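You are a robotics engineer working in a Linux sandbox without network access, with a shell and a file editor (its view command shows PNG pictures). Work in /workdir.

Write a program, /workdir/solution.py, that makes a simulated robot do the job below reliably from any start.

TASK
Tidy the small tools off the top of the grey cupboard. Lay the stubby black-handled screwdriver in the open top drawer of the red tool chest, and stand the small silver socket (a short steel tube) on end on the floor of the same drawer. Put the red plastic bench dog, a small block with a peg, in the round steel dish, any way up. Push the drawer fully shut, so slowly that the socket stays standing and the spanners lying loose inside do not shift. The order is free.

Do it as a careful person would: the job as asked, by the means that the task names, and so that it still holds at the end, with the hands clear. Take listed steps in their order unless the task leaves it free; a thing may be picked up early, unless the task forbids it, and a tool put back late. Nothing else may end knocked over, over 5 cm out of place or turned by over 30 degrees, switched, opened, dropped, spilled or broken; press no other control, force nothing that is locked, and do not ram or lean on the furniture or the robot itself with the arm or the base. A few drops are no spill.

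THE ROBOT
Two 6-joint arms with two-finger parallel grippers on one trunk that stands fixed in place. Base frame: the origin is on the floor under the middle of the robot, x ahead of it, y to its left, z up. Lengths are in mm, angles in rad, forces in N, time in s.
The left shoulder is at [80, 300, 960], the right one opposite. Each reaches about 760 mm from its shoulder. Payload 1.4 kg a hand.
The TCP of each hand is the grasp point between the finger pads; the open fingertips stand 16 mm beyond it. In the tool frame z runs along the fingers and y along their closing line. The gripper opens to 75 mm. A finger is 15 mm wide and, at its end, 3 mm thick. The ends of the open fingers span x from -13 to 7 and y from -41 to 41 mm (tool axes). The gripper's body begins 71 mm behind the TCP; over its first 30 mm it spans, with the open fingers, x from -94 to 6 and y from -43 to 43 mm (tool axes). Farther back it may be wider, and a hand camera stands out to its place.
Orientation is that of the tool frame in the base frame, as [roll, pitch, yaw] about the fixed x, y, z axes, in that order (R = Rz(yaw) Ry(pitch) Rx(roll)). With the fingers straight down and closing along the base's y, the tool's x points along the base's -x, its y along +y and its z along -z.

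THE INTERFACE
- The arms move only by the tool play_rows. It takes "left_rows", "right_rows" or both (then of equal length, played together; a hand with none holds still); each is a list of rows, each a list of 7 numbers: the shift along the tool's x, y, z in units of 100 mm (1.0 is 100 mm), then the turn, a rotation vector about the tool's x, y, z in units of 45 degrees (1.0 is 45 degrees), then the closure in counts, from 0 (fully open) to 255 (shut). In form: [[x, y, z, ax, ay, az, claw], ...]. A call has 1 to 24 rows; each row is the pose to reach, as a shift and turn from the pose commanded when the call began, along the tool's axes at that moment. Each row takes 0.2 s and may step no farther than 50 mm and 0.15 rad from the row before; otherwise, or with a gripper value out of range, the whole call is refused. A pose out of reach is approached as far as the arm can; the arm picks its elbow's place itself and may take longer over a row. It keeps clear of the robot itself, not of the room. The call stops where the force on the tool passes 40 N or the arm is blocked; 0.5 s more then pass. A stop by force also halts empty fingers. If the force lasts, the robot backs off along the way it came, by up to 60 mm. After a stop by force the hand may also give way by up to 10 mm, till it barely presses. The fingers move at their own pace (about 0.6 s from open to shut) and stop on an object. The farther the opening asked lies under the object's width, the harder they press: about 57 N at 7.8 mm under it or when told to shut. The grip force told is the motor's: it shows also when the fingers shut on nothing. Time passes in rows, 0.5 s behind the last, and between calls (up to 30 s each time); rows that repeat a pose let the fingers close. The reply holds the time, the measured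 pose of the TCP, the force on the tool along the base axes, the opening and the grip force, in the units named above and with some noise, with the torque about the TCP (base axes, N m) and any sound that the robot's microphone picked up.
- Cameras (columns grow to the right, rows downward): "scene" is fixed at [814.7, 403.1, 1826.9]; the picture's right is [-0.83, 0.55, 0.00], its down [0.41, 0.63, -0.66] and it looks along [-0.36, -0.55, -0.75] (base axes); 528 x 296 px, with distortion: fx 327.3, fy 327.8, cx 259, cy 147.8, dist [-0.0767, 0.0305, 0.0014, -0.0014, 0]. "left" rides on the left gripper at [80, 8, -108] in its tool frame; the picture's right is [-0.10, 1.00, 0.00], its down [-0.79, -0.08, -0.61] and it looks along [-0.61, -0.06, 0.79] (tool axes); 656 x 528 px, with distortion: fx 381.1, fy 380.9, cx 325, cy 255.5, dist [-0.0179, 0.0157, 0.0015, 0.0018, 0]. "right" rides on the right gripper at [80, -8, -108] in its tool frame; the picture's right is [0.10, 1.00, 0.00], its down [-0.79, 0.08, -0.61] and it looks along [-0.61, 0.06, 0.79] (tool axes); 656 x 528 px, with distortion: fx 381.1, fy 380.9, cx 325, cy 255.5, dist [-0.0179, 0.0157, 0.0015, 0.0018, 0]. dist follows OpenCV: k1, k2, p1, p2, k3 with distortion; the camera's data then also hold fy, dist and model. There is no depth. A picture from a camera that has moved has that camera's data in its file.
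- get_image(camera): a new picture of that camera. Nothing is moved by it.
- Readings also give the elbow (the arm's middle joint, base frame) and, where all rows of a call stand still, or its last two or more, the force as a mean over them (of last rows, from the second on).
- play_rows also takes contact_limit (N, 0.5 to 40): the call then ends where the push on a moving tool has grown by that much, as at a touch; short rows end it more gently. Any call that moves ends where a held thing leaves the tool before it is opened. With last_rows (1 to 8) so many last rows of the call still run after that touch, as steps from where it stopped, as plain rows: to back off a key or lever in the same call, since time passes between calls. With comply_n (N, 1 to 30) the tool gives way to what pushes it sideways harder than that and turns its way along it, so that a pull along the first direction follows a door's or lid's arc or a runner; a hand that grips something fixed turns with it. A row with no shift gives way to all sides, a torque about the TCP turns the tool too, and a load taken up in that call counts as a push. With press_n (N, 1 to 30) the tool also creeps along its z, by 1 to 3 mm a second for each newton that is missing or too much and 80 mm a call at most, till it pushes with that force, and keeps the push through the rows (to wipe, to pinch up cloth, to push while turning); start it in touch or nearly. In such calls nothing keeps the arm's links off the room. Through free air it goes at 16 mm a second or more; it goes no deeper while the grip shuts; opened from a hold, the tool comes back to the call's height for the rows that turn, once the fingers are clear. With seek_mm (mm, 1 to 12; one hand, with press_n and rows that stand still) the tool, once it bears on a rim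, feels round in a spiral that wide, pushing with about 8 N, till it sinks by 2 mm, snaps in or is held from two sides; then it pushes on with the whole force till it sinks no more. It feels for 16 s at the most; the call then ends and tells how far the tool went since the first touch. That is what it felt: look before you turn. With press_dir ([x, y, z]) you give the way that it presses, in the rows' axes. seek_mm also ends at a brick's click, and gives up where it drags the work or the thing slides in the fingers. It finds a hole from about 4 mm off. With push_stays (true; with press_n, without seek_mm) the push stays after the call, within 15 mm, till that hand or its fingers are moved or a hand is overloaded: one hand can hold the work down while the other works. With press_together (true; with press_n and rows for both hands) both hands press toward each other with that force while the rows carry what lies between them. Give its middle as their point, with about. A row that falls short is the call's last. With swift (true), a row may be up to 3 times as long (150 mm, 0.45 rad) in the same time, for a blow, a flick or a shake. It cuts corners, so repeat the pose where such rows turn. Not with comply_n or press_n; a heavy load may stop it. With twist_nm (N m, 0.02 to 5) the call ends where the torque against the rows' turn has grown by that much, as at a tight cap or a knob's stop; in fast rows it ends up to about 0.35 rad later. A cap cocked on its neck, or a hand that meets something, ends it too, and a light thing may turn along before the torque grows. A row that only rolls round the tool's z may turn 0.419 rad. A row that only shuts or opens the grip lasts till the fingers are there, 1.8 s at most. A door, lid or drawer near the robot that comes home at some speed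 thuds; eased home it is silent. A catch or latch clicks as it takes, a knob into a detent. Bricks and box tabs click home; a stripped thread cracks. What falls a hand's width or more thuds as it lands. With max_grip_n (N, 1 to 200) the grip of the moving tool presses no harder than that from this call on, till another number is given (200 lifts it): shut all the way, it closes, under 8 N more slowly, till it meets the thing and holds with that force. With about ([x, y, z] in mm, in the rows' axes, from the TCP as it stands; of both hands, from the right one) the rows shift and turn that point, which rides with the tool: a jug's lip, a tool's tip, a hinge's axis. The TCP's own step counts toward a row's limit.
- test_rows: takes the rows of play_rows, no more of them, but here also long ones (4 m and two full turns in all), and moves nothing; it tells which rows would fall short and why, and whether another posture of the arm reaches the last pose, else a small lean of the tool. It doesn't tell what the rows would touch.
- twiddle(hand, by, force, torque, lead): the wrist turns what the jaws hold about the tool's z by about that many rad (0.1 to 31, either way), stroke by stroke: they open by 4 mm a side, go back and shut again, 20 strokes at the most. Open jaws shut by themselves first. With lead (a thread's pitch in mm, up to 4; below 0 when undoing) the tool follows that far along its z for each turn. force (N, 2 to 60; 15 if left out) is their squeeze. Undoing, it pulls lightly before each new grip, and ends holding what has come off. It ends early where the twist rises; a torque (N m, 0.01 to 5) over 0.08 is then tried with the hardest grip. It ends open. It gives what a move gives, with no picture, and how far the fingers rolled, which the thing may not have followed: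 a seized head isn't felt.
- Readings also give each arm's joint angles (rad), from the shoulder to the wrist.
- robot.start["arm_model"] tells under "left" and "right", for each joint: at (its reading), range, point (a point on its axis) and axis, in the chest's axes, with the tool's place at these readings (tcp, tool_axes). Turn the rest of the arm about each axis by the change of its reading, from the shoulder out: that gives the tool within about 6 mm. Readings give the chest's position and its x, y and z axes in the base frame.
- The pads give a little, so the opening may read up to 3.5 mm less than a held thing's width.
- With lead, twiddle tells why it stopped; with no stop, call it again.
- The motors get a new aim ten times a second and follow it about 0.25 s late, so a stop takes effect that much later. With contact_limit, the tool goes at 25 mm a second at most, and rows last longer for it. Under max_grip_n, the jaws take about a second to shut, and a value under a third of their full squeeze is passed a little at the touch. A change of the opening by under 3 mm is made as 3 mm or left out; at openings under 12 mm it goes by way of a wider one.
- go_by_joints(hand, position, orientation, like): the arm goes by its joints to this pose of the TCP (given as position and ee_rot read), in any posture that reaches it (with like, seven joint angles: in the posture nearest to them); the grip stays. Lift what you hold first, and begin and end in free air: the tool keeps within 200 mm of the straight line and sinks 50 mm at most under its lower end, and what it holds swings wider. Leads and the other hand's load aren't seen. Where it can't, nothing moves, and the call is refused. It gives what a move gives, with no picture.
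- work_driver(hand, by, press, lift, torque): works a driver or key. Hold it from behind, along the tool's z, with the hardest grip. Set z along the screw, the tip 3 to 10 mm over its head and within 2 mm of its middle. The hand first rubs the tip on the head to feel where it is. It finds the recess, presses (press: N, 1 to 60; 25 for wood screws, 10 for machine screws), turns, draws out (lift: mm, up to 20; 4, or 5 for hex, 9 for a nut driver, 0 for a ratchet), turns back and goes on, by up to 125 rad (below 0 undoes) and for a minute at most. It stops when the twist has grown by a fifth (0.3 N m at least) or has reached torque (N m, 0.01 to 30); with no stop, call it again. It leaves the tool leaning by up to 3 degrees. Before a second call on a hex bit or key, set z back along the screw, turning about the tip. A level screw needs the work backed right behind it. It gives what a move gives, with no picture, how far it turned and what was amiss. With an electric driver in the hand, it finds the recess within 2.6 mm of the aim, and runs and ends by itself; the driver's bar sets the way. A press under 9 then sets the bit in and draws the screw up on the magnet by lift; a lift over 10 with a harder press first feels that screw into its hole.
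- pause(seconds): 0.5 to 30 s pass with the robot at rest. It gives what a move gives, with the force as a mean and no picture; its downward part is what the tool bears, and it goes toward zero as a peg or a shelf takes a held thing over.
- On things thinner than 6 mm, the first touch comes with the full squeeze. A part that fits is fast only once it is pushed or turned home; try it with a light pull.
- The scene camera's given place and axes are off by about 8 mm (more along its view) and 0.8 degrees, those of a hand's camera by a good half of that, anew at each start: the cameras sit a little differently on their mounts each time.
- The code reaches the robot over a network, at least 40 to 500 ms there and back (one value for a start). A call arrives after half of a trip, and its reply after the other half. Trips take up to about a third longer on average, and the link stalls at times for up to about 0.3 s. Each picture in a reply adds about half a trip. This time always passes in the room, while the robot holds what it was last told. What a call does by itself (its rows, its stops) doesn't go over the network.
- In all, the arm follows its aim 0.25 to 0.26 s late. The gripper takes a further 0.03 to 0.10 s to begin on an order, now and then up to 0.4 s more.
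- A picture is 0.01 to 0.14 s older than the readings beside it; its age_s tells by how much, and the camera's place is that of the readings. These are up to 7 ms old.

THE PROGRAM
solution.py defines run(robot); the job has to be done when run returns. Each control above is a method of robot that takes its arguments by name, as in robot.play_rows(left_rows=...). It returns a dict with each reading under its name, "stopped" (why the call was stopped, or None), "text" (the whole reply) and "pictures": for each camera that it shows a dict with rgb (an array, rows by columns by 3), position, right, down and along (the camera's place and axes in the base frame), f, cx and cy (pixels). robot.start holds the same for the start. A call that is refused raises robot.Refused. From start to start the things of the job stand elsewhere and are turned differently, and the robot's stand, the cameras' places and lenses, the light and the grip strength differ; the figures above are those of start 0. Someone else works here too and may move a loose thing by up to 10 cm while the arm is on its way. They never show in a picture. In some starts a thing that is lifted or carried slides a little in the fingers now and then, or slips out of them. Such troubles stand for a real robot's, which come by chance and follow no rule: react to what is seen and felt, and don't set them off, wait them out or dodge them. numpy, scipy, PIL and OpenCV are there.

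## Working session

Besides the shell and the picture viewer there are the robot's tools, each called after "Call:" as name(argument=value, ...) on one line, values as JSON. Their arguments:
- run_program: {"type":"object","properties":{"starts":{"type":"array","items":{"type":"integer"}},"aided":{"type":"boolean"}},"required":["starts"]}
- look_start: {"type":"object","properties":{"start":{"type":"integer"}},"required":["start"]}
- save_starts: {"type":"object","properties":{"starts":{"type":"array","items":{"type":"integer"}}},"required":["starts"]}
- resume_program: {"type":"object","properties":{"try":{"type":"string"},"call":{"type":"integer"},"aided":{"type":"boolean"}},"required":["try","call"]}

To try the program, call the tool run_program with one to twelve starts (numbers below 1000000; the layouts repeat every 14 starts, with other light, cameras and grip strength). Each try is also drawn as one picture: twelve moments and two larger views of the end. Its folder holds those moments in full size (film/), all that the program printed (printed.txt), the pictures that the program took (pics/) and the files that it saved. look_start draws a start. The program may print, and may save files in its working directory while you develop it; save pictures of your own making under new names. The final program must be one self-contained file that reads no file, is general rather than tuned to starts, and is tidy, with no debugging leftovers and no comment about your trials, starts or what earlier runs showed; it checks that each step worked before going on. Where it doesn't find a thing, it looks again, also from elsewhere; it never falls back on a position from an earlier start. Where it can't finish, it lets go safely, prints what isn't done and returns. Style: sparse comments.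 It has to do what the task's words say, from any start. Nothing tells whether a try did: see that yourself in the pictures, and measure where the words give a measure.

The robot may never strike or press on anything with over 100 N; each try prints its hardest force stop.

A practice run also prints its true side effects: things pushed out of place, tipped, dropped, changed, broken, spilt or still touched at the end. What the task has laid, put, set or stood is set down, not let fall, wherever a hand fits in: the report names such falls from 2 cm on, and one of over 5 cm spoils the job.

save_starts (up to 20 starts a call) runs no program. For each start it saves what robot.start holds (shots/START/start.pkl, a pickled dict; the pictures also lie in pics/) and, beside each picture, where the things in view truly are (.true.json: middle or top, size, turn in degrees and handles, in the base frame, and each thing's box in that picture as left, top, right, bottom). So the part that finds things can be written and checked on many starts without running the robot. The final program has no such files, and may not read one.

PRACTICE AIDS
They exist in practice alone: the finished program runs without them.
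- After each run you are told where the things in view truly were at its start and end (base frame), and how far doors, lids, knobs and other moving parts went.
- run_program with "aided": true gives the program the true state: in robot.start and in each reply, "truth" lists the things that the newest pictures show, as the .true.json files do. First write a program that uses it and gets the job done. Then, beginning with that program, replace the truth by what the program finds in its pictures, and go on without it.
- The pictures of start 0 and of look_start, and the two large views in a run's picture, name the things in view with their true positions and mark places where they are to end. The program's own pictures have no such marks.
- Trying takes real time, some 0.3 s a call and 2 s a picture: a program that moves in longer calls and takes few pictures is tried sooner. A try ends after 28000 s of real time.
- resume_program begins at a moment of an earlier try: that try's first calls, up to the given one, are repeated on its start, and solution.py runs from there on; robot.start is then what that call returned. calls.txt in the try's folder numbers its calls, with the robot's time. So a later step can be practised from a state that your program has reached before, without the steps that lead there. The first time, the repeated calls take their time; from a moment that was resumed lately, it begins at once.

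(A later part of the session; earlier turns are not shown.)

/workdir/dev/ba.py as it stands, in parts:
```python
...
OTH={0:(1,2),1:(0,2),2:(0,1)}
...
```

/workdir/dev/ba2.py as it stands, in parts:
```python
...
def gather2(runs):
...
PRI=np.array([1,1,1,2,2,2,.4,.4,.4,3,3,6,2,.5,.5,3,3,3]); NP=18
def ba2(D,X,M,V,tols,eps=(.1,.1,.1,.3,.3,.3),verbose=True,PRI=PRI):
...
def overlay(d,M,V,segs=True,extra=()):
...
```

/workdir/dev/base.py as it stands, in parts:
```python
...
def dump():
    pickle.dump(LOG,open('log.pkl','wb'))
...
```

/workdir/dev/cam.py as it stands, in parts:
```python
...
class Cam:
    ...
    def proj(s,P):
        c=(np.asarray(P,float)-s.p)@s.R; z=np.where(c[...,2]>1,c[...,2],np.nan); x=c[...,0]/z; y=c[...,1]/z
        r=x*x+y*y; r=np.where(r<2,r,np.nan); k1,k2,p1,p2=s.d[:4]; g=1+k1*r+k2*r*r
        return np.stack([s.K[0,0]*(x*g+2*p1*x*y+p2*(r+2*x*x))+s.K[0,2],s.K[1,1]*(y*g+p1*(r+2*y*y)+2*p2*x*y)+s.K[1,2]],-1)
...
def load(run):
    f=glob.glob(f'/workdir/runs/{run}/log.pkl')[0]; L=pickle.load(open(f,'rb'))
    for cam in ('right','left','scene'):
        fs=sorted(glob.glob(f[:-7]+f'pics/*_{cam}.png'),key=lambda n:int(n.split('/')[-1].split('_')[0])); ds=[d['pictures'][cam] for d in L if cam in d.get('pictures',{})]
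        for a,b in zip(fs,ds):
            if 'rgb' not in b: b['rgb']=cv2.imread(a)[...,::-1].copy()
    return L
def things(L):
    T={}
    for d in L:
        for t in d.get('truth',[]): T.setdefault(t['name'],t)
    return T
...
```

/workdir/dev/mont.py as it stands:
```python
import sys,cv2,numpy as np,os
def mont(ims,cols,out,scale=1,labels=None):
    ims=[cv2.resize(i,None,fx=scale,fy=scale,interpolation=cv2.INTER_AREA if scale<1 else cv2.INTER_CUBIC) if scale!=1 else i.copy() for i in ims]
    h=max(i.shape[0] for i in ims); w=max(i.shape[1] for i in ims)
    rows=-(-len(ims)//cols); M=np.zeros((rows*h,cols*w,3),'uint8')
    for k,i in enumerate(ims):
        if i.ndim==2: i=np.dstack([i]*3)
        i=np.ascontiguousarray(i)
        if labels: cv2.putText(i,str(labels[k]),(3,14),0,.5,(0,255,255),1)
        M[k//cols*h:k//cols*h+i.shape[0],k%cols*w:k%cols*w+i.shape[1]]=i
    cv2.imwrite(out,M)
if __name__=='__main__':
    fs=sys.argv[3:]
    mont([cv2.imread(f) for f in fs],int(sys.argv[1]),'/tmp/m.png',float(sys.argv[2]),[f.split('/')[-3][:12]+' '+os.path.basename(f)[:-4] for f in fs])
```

View /tmp/m.png

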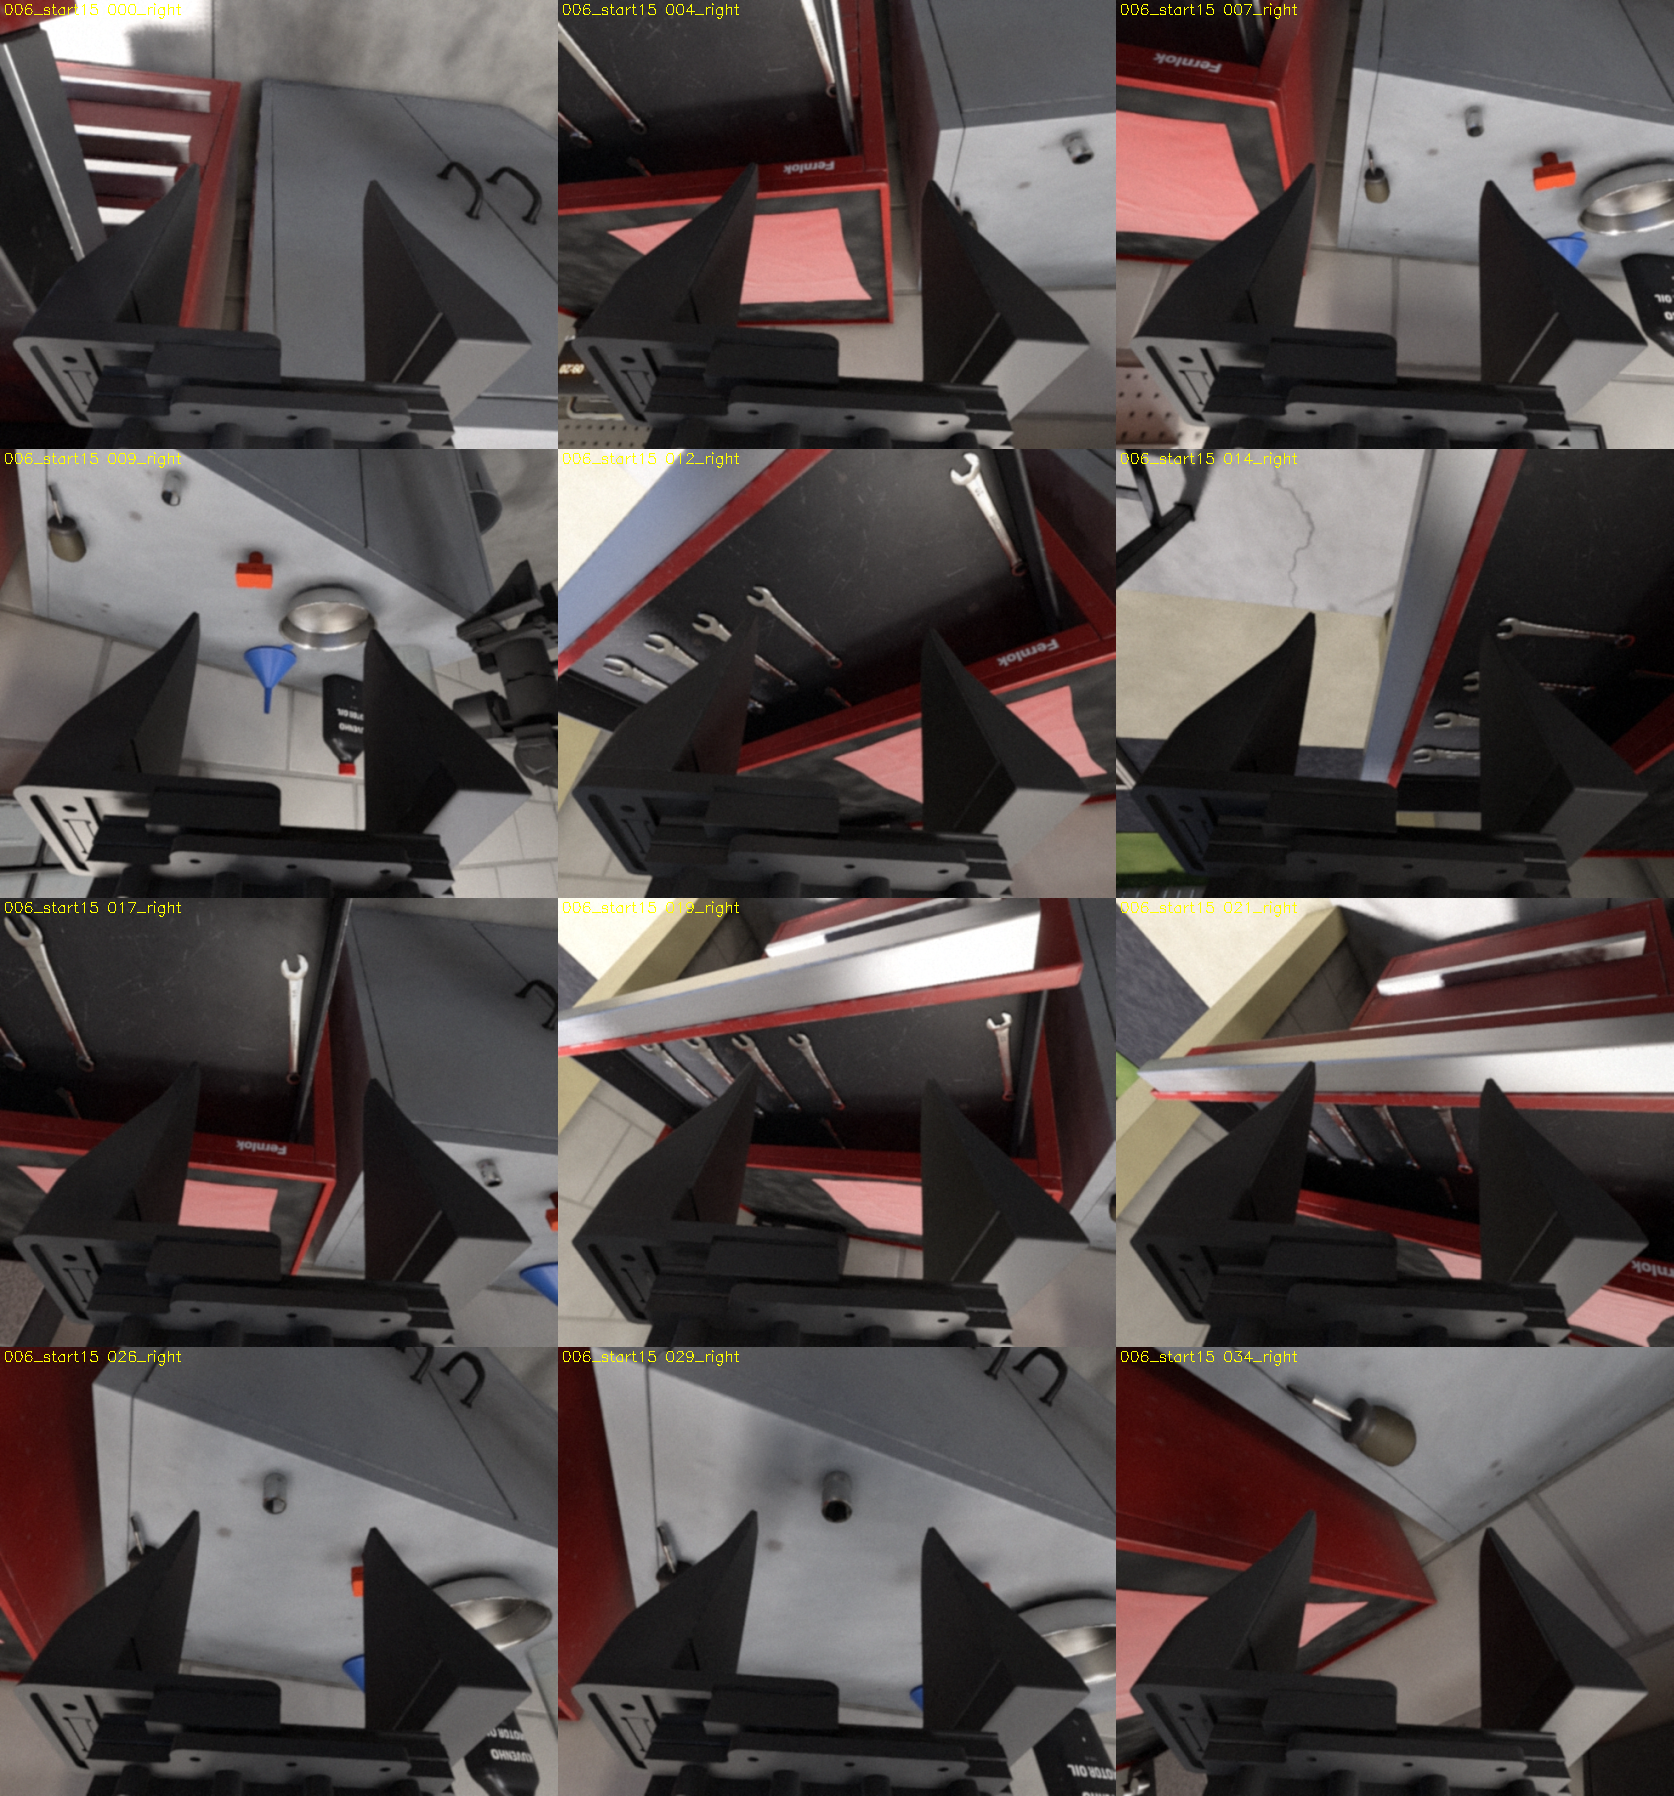

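```bash
cd /workdir; ls -lt /tmp/*.py /tmp/*.pkl 2>/dev/null | head; python3 - <<'E'
import sys; sys.path.insert(0,'dev')
from cam import *
L=load('006_start15'); T=things(L)
for k,v in T.items(): print(k,{a:b for a,b in v.items() if a!='name'})
E
```

```text
-rw-r--r-- 1 agent agent      261 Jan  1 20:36 /tmp/t.py
-rw-r--r-- 1 agent agent 83275086 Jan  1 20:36 /tmp/D2.pkl
-rw-r--r-- 1 agent agent 82628578 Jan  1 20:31 /tmp/D.pkl
-rw-r--r-- 1 agent agent      810 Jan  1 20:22 /tmp/summ.py
thirteen millimetre socket {'centre': [526.0, -172.0, 914.0], 'size': [19.0, 18.0, 28.0], 'yaw': 13.0, 'tilt': 0, 'foot_top_z': [900.0, 928.0]}
top tool chest drawer inside {'top': [459.0, -700.0, 852.0], 'size': [600.0, 402.0], 'yaw': -90.0}
stubby screwdriver {'centre': [648.0, -263.0, 916.0], 'size': [95.0, 36.0, 33.0], 'yaw': -164.0, 'tilt': 0, 'foot_top_z': [900.0, 933.0], 'handles': [[673.0, -256.0, 916.0]]}
bench dog {'centre': [573.0, -52.0, 920.0], 'size': [44.0, 27.0, 41.0], 'yaw': 123.0, 'tilt': 0, 'foot_top_z': [900.0, 941.0]}
steel parts dish {'centre': [607.0, 97.0, 921.0], 'size': [150.0, 146.0, 42.0], 'yaw': -11.0, 'tilt': 0, 'foot_top_z': [900.0, 942.0]}
top tool chest drawer {'centre': [369.0, -700.0, 872.0], 'handles': [[206.0, -700.0, 912.0]], 'moves': 'slides', 'axis': [-1.0, 0.0, 0.0], 'now': 250.0, 'shut_open': [0.0, 375.0]}
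ten millimetre spanner {'centre': [404.0, -416.0, 855.0], 'size': [141.0, 23.0, 7.0], 'yaw': -173.0, 'tilt': 1, 'foot_top_z': [851.0, 860.0], 'handles': [[403.0, -416.0, 855.0]]}
measuring jug {'centre': [638.0, 321.0, 972.0], 'size': [173.0, 120.0, 145.0], 'yaw': -120.0, 'tilt': 0, 'foot_top_z': [900.0, 1045.0], 'handles': [[597.0, 252.0, 980.0]]}
twelve millimetre spanner {'centre': [409.0, -650.0, 856.0], 'size': [163.0, 28.0, 8.0], 'yaw': -179.0, 'tilt': 1, 'foot_top_z': [850.0, 861.0], 'handles': [[408.0, -649.0, 856.0]]}
left cupboard door {'centre': [507.0, 245.0, 470.0], 'handles': [[458.0, 116.0, 558.0]], 'moves': 'turns', 'axis': [0.0, 0.0, -1.0], 'pivot': [498.0, 419.0, 470.0], 'now': 0.0, 'shut_open': [0.0, 105.0]}
motor oil bottle {'centre': [828.0, 350.0, 1011.0], 'size': [117.0, 58.0, 223.0], 'yaw': -90.0, 'tilt': 0, 'foot_top_z': [900.0, 1123.0]}
fourteen millimetre spanner {'centre': [409.0, -735.0, 856.0], 'size': [184.0, 32.0, 10.0], 'yaw': -180.0, 'tilt': 1, 'foot_top_z': [850.0, 862.0], 'handles': [[408.0, -734.0, 856.0]]}
shop towel {'centre': [677.0, -551.0, 961.0], 'corners': [[545.0, -697.0, 962.0], [826.0, -680.0, 961.0], [814.0, -396.0, 961.0], [533.0, -413.0, 961.0]], 'top_z': 962.0, 'own_corners': [[814.0, -396.0, 961.0], [533.0, -413.0, 961.0], [545.0, -697.0, 962.0], [826.0, -680.0, 961.0]], 'lies_open': 1.0}
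eight millimetre spanner {'centre': [589.0, -700.0, 855.0], 'size': [118.0, 18.0, 6.0], 'yaw': 180.0, 'tilt': 1, 'foot_top_z': [851.0, 858.0], 'handles': [[588.0, -700.0, 855.0]]}
seventeen millimetre spanner {'centre': [409.0, -820.0, 857.0], 'size': [215.0, 39.0, 11.0], 'yaw': 178.0, 'tilt': 1, 'foot_top_z': [850.0, 864.0], 'handles': [[408.0, -819.0, 857.0]]}
nineteen millimetre spanner {'centre': [409.0, -905.0, 857.0], 'size': [235.0, 44.0, 12.0], 'yaw': -177.0, 'tilt': 1, 'foot_top_z': [850.0, 865.0], 'handles': [[408.0, -904.0, 857.0]]}
bottom third parts cabinet drawer {'centre': [863.0, -138.0, 1229.0], 'handles': [[780.0, -138.0, 1244.0]], 'moves': 'slides', 'axis': [-1.0, 0.0, 0.0], 'now': 0.0, 'shut_open': [0.0, 125.0]}
bottom right parts cabinet drawer {'centre': [863.0, -235.0, 1229.0], 'handles': [[780.0, -235.0, 1244.0]], 'moves': 'slides', 'axis': [-1.0, 0.0, 0.0], 'now': 0.0, 'shut_open': [0.0, 125.0]}
bottom second parts cabinet drawer {'centre': [863.0, -41.0, 1229.0], 'handles': [[780.0, -41.0, 1244.0]], 'moves': 'slides', 'axis': [-1.0, 0.0, 0.0], 'now': 0.0, 'shut_open': [0.0, 125.0]}
third third parts cabinet drawer {'centre': [863.0, -138.0, 1302.0], 'handles': [[780.0, -138.0, 1317.0]], 'moves': 'slides', 'axis': [-1.0, 0.0, 0.0], 'now': 0.0, 'shut_open': [0.0, 125.0]}
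third right parts cabinet drawer {'centre': [863.0, -235.0, 1302.0], 'handles': [[780.0, -235.0, 1317.0]], 'moves': 'slides', 'axis': [-1.0, 0.0, 0.0], 'now': 0.0, 'shut_open': [0.0, 125.0]}
second right parts cabinet drawer {'centre': [863.0, -235.0, 1375.0], 'handles': [[780.0, -235.0, 1390.0]], 'moves': 'slides', 'axis': [-1.0, 0.0, 0.0], 'now': 0.0, 'shut_open': [0.0, 125.0]}
third second parts cabinet drawer {'centre': [863.0, -41.0, 1302.0], 'handles': [[780.0, -41.0, 1317.0]], 'moves': 'slides', 'axis': [-1.0, 0.0, 0.0], 'now': 0.0, 'shut_open': [0.0, 125.0]}
funnel {'centre': [820.0, 132.0, 962.0], 'size': [135.0, 115.0, 125.0], 'yaw': 180.0, 'tilt': 0, 'foot_top_z': [900.0, 1025.0]}
bottom left parts cabinet drawer {'centre': [863.0, 56.0, 1229.0], 'handles': [[780.0, 56.0, 1244.0]], 'moves': 'slides', 'axis': [-1.0, 0.0, 0.0], 'now': 0.0, 'shut_open': [0.0, 125.0]}
```

```bash
cd /workdir/dev; cat > f1.py <<'E'
from ba2 import *
runs=['003_start0','003_start3','003_start6','003_start12']+[f'006_start{i}' for i in (15,16,18,19,21,22,23,24)]
D,X=gather2(runs)
M={'front':(1,497.5,900,-352,390,0,None),'back':(1,'bx',900,-352,390,0,None),'right':(0,'ry',900,497,956,0,None),'seam':(0,-330,900,497,956,0,None),
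 'doortop':(1,'fx','dz',-330,370,0,None),'gap':(2,'fx','gy',100,873,0,None),'gap2':(2,'fx','gy2',100,873,0,None)}
V=dict(bx=956,ry=-352,fx=498,dz=873,gy=20,gy2=-330)
PR=PRI.copy(); PR[12]=.1
ba2(D,X,M,V,(9,7,5,4,3,2.5,2,2),PRI=PR)
print(X.round(1))
pickle.dump((D,X,M,V),open('/tmp/D3.pkl','wb'))
E
time python3 f1.py
```

```text
{'bx': 964.0, 'ry': -353.4, 'fx': 497.5, 'dz': 874.6, 'gy': 19.3, 'gy2': -326.6}
{'front': (203, -0.0, 0.6), 'back': (393, 0.0, 0.5), 'right': (153, 0.0, 0.3), 'seam': (250, 0.1, 1.1), 'doortop': (330, -0.1, 1.2), 'gap': (147, -0.1, 1.0), 'gap2': (98, -0.0, 0.6)}
eps sd [0.05 0.07 0.04 0.23 0.19 0.15] dog nan
[[  0.4  -0.1   0.    1.9   1.7  -0.8   0.2   0.2  -0.1   1.2  -0.8   1.2   0.1  -0.1  -0.2   4.2   3.1   1.1]
 [  0.2  -0.9   1.   -2.    0.8  -0.3  -0.   -0.2   0.   -1.2   3.4   1.4  -0.    0.4  -0.6  -0.3   1.6  -6.8]
 [ -0.4  -0.7   0.3  -1.4   0.9   0.6   0.   -0.2  -0.1   2.3   0.3  -2.2  -0.    0.3  -0.2  -0.2   1.3  -4.4]
 [ -0.6   0.5   0.4   1.1  -0.4  -3.2  -0.2  -0.1  -0.1   0.2  -3.3  -2.7   0.   -0.3  -0.9   1.7   5.8   3.2]
 [ -0.3   0.6   0.5  -1.   -1.2  -0.6   0.4   0.1  -0.1   0.8   1.5   0.9   0.1  -0.4  -0.8   0.9  -2.6   2.4]
 [ -1.    0.7   0.4   1.3  -1.5   1.3   0.3  -0.5   0.1  -0.7  -1.7   0.3   0.   -0.1  -0.4   7.6   0.4   2.7]
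 [ -0.8   0.7   0.4  -0.4  -3.3   0.9  -0.4   0.1   0.2  -3.7  -2.2   0.6  -0.   -0.1  -0.8  -0.    1.6   0.5]
 [ -0.5   0.    0.8   0.5  -0.    0.3  -0.1  -0.    0.   -0.5  -3.2   1.4   0.   -0.1  -0.6   2.3  -0.9   7.3]
 [ -1.    0.9   0.5   1.3  -1.8  -1.9  -0.2  -0.3  -0.2   2.7  -3.4   4.2   0.   -0.4  -0.8   5.2   0.2   0.6]
 [  0.3   1.3  -1.9  -1.5  -0.7   1.5  -0.4  -0.1   0.2  -2.8  -0.6  -4.2  -0.   -0.3  -0.2  -1.5  -3.    0.1]
 [  0.7   1.   -0.9   1.8   1.    5.3   0.4  -0.1   0.6 -10.    1.3   2.1  -0.1   0.   -1.2  -5.7   1.7  -0.2]
 [ -0.3  -0.1   0.1  -1.5   0.4   1.2   0.2  -0.5  -0.    1.7   0.9  -0.1   0.    0.3  -0.4   0.2   2.2  -4.6]]
numpy/_core/fromnumeric.py:3860: RuntimeWarning: Mean of empty slice.
  return _methods._mean(a, axis=axis, dtype=dtype,
numpy/_core/_methods.py:144: RuntimeWarning: invalid value encountered in scalar divide
  ret = ret.dtype.type(ret / rcount)

real	0m31.477s
user	0m28.464s
sys	0m3.619s
```

```bash
cd /workdir/dev; cat > plot2.py <<'E'
from ba2 import *
import sys
D,X,M,V=pickle.load(open('/tmp/D3.pkl','rb'))
def plot(ax,ar,br,ch,rng,S=3.5,gain=14):
    a,b=OTH[ax]; (a0,a1),(b0,b1)=ar,br
    acc=np.zeros((int((b1-b0)*S),int((a1-a0)*S),3),'f4')
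    for d in D:
        if d['n']<150 and d['sd']>.35: continue
        c=d['c']; r=d['r']@c.R.T; n=np.cross(r[:,0],r[:,1]); n/=np.linalg.norm(n,axis=1)[:,None]
        m=np.zeros((2,)+acc.shape[:2],'uint8'); p=c.p-d['o']
        for ri,ni,l,k in zip(r,n,d['ln'],d['ch']):
            if k==ch and l>30 and abs(ni[ax])<.3/l+.004:
                v=ri.mean(0); q=p+v*2000
                t=((a0+a1)/2-p[a])*v[a]+((b0+b1)/2-p[b])*v[b]; t/=v[a]**2+v[b]**2
                if not rng[0]<(p+v*t)[ax]<rng[1]: continue
                f=lambda p:(int((p[a]-a0)*S*16),int((b1-p[b])*S*16))
                cv2.line(m[int(np.cross(ni,v)[ax]>0)],f(p),f(q),255,1,cv2.LINE_AA,4)
        acc[...,2]+=m[0]/255; acc[...,1]+=m[1]/255; acc[...,0]+=m[1]/255
    im=np.uint8(np.clip(cv2.GaussianBlur(acc,(0,0),1)*gain,0,255))
    for x in range(a0,a1,20): cv2.putText(im,str(x),(int((x-a0)*S),12),0,.4,(0,255,255)); cv2.line(im,(int((x-a0)*S),0),(int((x-a0)*S),2000),(0,70,0))
    for y in range(b0,b1,20): cv2.putText(im,str(y),(0,int((b1-y)*S)),0,.4,(0,255,255)); cv2.line(im,(0,int((b1-y)*S)),(2000,int((b1-y)*S)),(0,70,0))
    return im
if __name__=='__main__':
    ims=[plot(1,(180,320),(820,960),ch,(-1090,-420),5,25) for ch in (0,1)]+[plot(1,(440,580),(860,1000),ch,(-1090,-420),5,25) for ch in (0,1)]+[plot(0,(-500,-360),(840,1000),ch,(230,950),5,25) for ch in (0,1)]
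    mont(ims,2,'/tmp/m.png',.8)
E
python3 plot2.py
```

```text
(no output)
```

View /tmp/m.png

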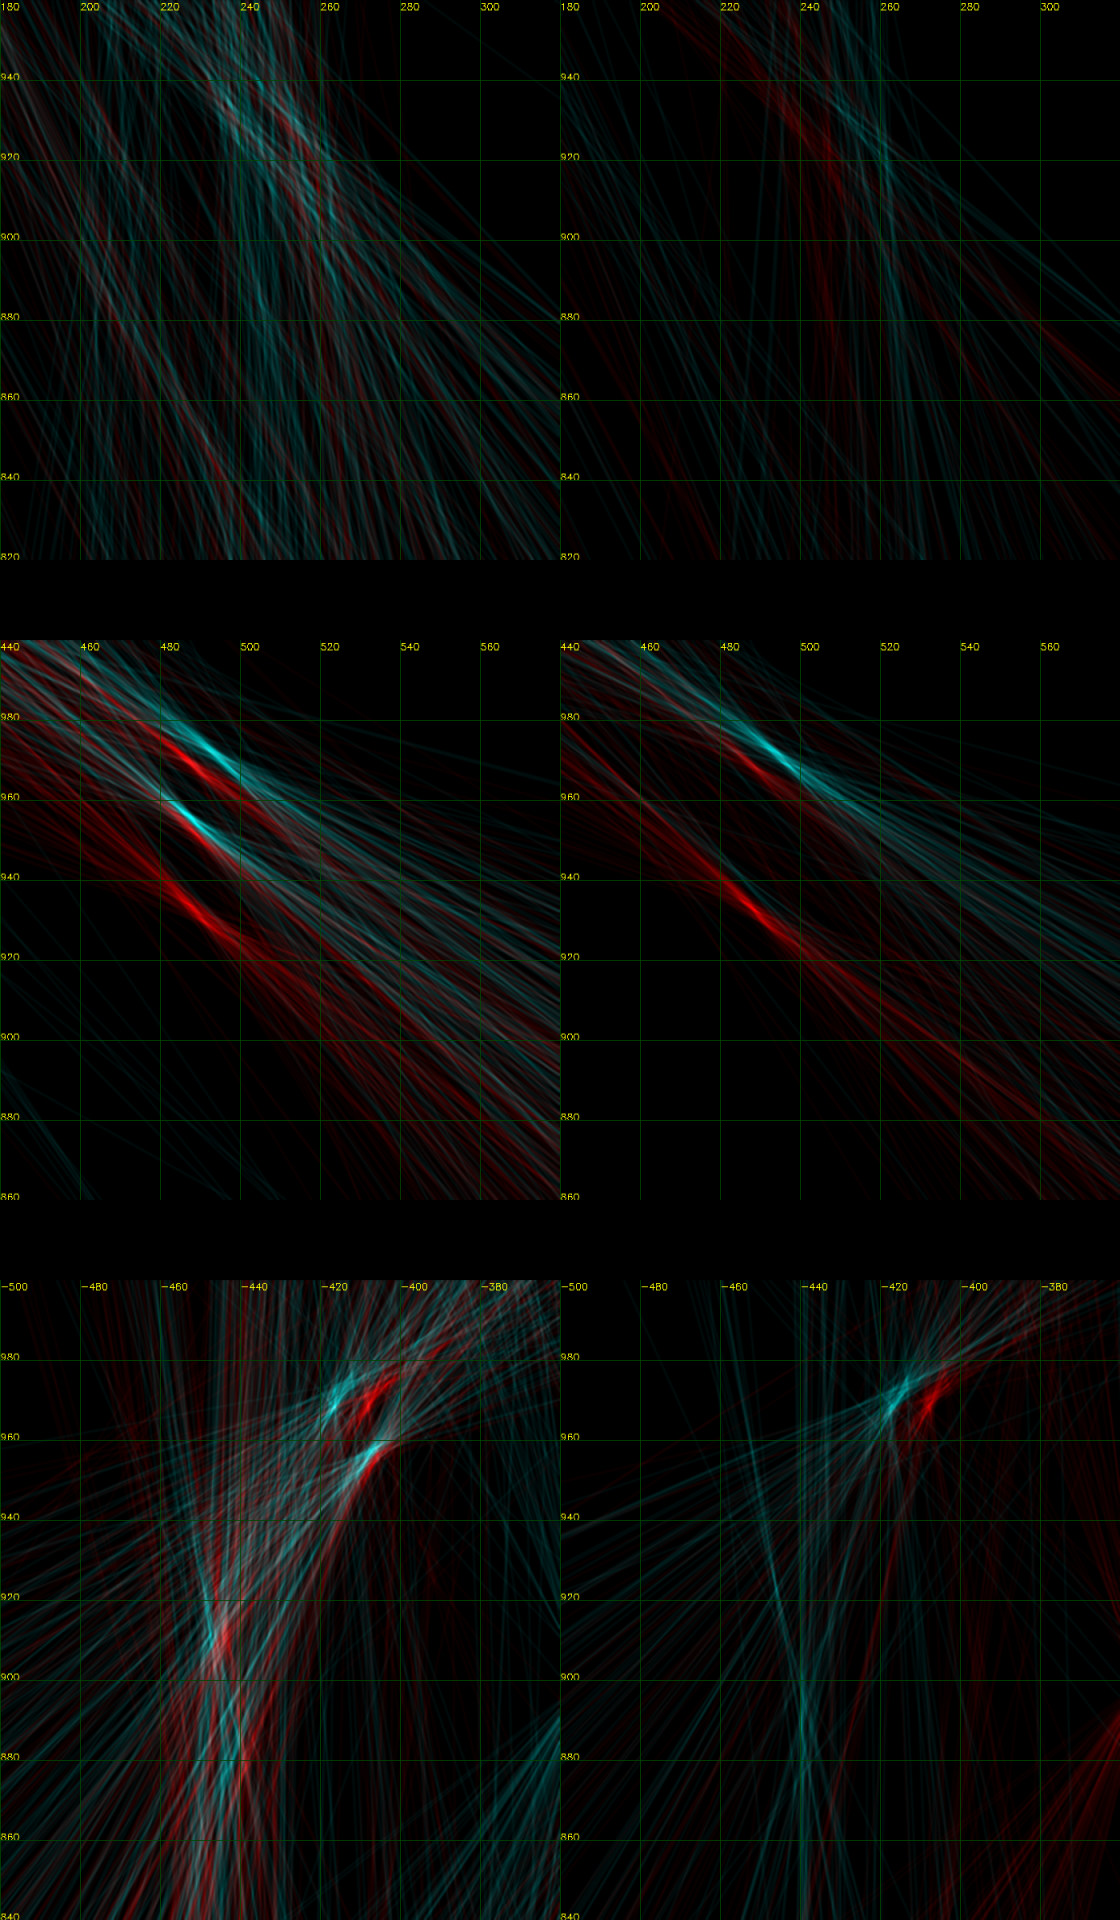

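```bash
cd /workdir/dev; cat > f2.py <<'E'
from ba2 import *
import warnings; warnings.simplefilter('ignore')
D,X,M,V=pickle.load(open('/tmp/D3.pkl','rb'))
M.update({'rimin':(1,'rx2','rz',-1085,-416,1,(-1,0,-1)),'band':(1,'cx','bz',-1060,-440,1,(1,0,1)),'rimlin':(0,'ry2','rz',493,950,1,(0,1,-.5)),
'rimin0':(1,'rx2','rz',-1085,-416,0,(-1,0,-1)),'band0':(1,'cx','bz',-1060,-440,0,(1,0,1)),'rimlin0':(0,'ry2','rz',493,950,0,(0,1,-.5)),
'rimout':(1,'cx','rz1',-1090,-410,0,(1,0,1)),'cseam':(1,'cx','sz',-1090,-410,0,None),'rimlout':(0,'cy','rz1',487,950,0,(0,-1,.5)),'lseam':(0,'cy','sz',487,950,0,None),
'wall':(0,'wy','wz',260,480,0,None)})
V.update(rx2=493,rz=972,cx=487,bz=932,ry2=-416,rz1=970,sz=956,cy=-408,wy=-445,wz=910)
PR=PRI.copy(); PR[12]=.1
ba2(D,X,M,V,(7,5,4,3,2.5,2,2),PRI=PR)
pickle.dump((D,X,M,V),open('/tmp/D3.pkl','wb'))
E
python3 f2.py; python3 - <<'E'
import sys; sys.argv=['']
from plot2 import *
ims=[plot(1,(180,320),(820,960),ch,(-1090,-420),5,25) for ch in (0,1)]
mont(ims,2,'/tmp/m.png',1)
E
```

```text
{'bx': 961.9, 'ry': -353.1, 'fx': 496.7, 'dz': 875.4, 'gy': 19.7, 'gy2': -326.2, 'rx2': 494.6, 'rz': 971.4, 'cx': 487.1, 'bz': 934.3, 'ry2': -415.5, 'rz1': 970.2, 'sz': 955.7, 'cy': -408.0, 'wy': -444.4, 'wz': 909.6}
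{'front': (214, -0.0, 0.6), 'back': (396, 0.0, 0.5), 'right': (152, 0.0, 0.5), 'seam': (234, 0.1, 1.0), 'doortop': (324, -0.1, 1.1), 'gap': (151, -0.1, 1.0), 'gap2': (92, -0.0, 0.7), 'rimin': (91, 0.2, 0.3), 'band': (99, -0.1, 0.2), 'rimlin': (88, 0.2, 0.4), 'rimin0': (147, -0.2, 0.5), 'band0': (185, 0.1, 0.5), 'rimlin0': (132, -0.1, 0.4), 'rimout': (118, -0.0, 0.4), 'cseam': (270, -0.1, 1.1), 'rimlout': (118, -0.0, 0.5), 'lseam': (241, -0.3, 1.1), 'wall': (126, 0.0, 0.6)}
eps sd [0.07 0.08 0.04 0.27 0.24 0.18] dog nan
```

View /tmp/m.png

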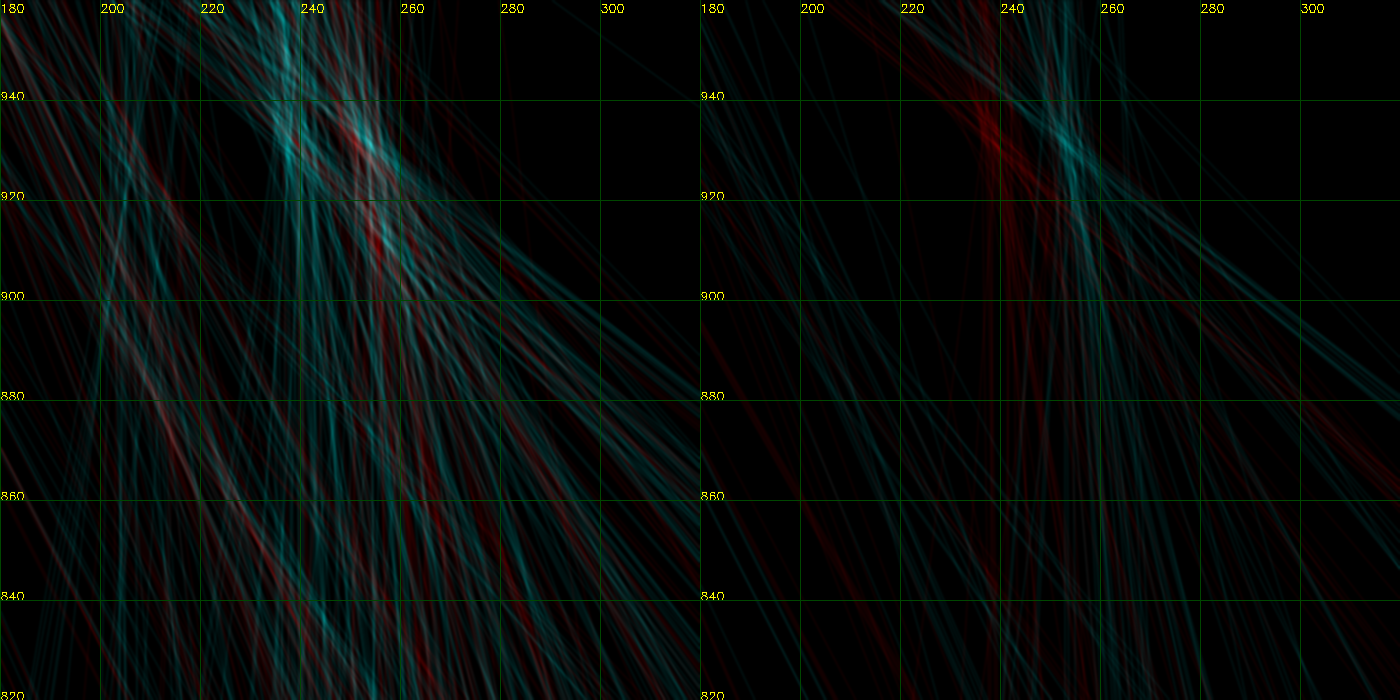

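```bash
cd /workdir/dev; cat > f3.py <<'E'
from ba2 import *
import warnings; warnings.simplefilter('ignore')
D,X,M,V=pickle.load(open('/tmp/D3.pkl','rb'))
M.update({'dfront':(1,'dx1','dz1',-1040,-460,1,(1,0,.5)),'dback':(1,'dx2','dz2',-1060,-440,1,(-1,0,-.5)),'dfront0':(1,'dx1','dz1',-1040,-460,0,(-1,0,-.5))})
V.update(dx1=237,dx2=252,dz1=932,dz2=932)
PR=PRI.copy(); PR[12]=.1
ba2(D,X,M,V,(12,9,7,5,4,3,2.5,2,2),PRI=PR)
pickle.dump((D,X,M,V),open('/tmp/D4.pkl','wb'))
import plot2
plot2.D=D
ims=[plot2.plot(1,(180,320),(820,960),ch,(-1090,-420),5,25) for ch in (0,1)]
ds=[d for d in D if d['k']==5]
ims+=[overlay(ds[i],M,V) for i in (0,3,6,7)]
mont(ims,2,'/tmp/m.png',1)
E
python3 f3.py
```

```text
{'bx': 961.3, 'ry': -353.1, 'fx': 497.1, 'dz': 874.9, 'gy': 20.5, 'gy2': -326.1, 'rx2': 494.9, 'rz': 971.0, 'cx': 487.3, 'bz': 934.1, 'ry2': -415.4, 'rz1': 969.9, 'sz': 955.3, 'cy': -407.8, 'wy': -444.7, 'wz': 908.2, 'dx1': 239.2, 'dx2': 254.7, 'dz1': 931.5, 'dz2': 930.5}
{'front': (212, -0.0, 0.6), 'back': (374, 0.0, 0.6), 'right': (152, 0.0, 0.5), 'seam': (225, 0.1, 1.0), 'doortop': (339, -0.1, 1.1), 'gap': (151, -0.1, 1.0), 'gap2': (87, -0.1, 0.5), 'rimin': (91, 0.3, 0.2), 'band': (99, -0.1, 0.2), 'rimlin': (92, 0.2, 0.5), 'rimin0': (147, -0.2, 0.4), 'band0': (184, 0.1, 0.5), 'rimlin0': (140, -0.1, 0.4), 'rimout': (117, -0.1, 0.4), 'cseam': (290, -0.1, 1.1), 'rimlout': (123, -0.1, 0.5), 'lseam': (244, -0.2, 1.1), 'wall': (123, -0.1, 0.7), 'dfront': (58, 0.6, 0.7), 'dback': (67, 0.0, 0.5), 'dfront0': (122, -0.4, 0.6)}
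eps sd [0.07 0.09 0.05 0.3  0.25 0.18] dog nan
```

View /tmp/m.png

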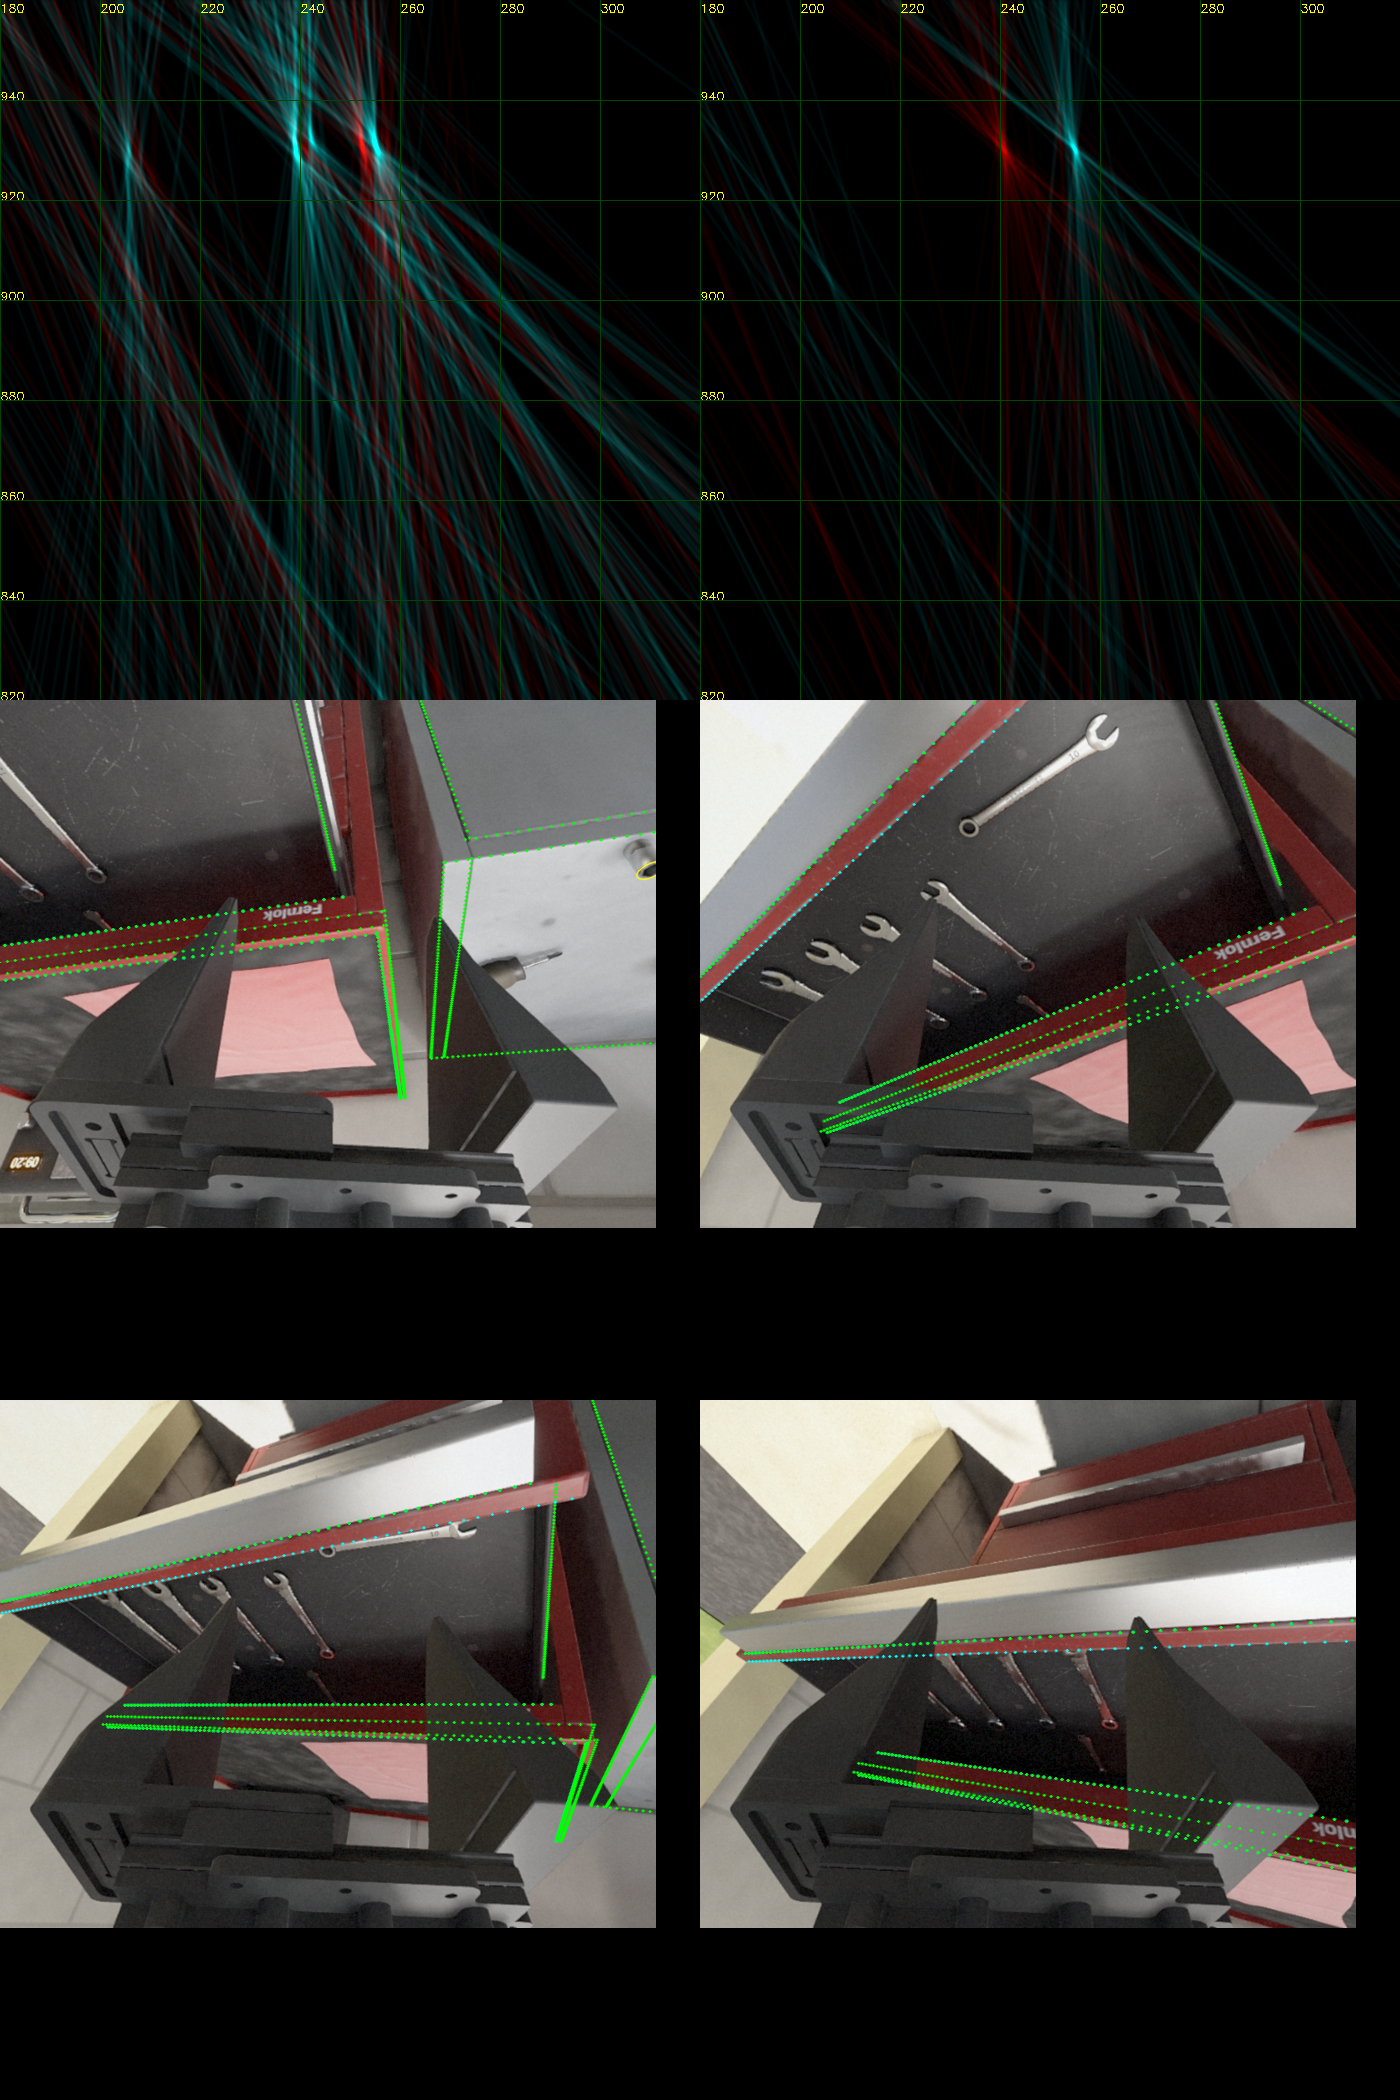

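```bash
cd /workdir/dev; cat > crops.py <<'E'
from ba2 import *
import sys
D,X,M,V=pickle.load(open('/tmp/D4.pkl','rb'))
name=sys.argv[1]; half=float(sys.argv[2]); ims=[]; lab=[]
for k in range(12):
    ds=[]
    for i,d in enumerate(D):
        if d['k']!=k: continue
        P=np.array(d['T'][name]['centre']); c=d['c']; uv=c.proj(P)
        if not np.isfinite(uv).all() or not(30<uv[0]<626 and 25<uv[1]<400) or HM[int(uv[1]),int(uv[0])]: continue
        ds.append((np.linalg.norm(P-c.p),i,uv))
    ds.sort(key=lambda t:t[0])
    for dist,i,uv in ds[:1]+ds[-2:-1]:
        c=D[i]['c']; s=100/(half*381/dist)
        ims.append(cv2.warpAffine(c.rgb[...,::-1],np.array([[s,0,100-s*uv[0]],[0,s,100-s*uv[1]]]),(200,200),flags=cv2.INTER_CUBIC)); lab.append(f'{i} {dist:.0f}')
mont(ims,6,'/tmp/m.png',1.3,lab)
E
python3 crops.py 'stubby screwdriver' 65; cp /tmp/m.png /tmp/m1.png;  python3 crops.py 'thirteen millimetre socket' 35
```

```text
(no output)
```

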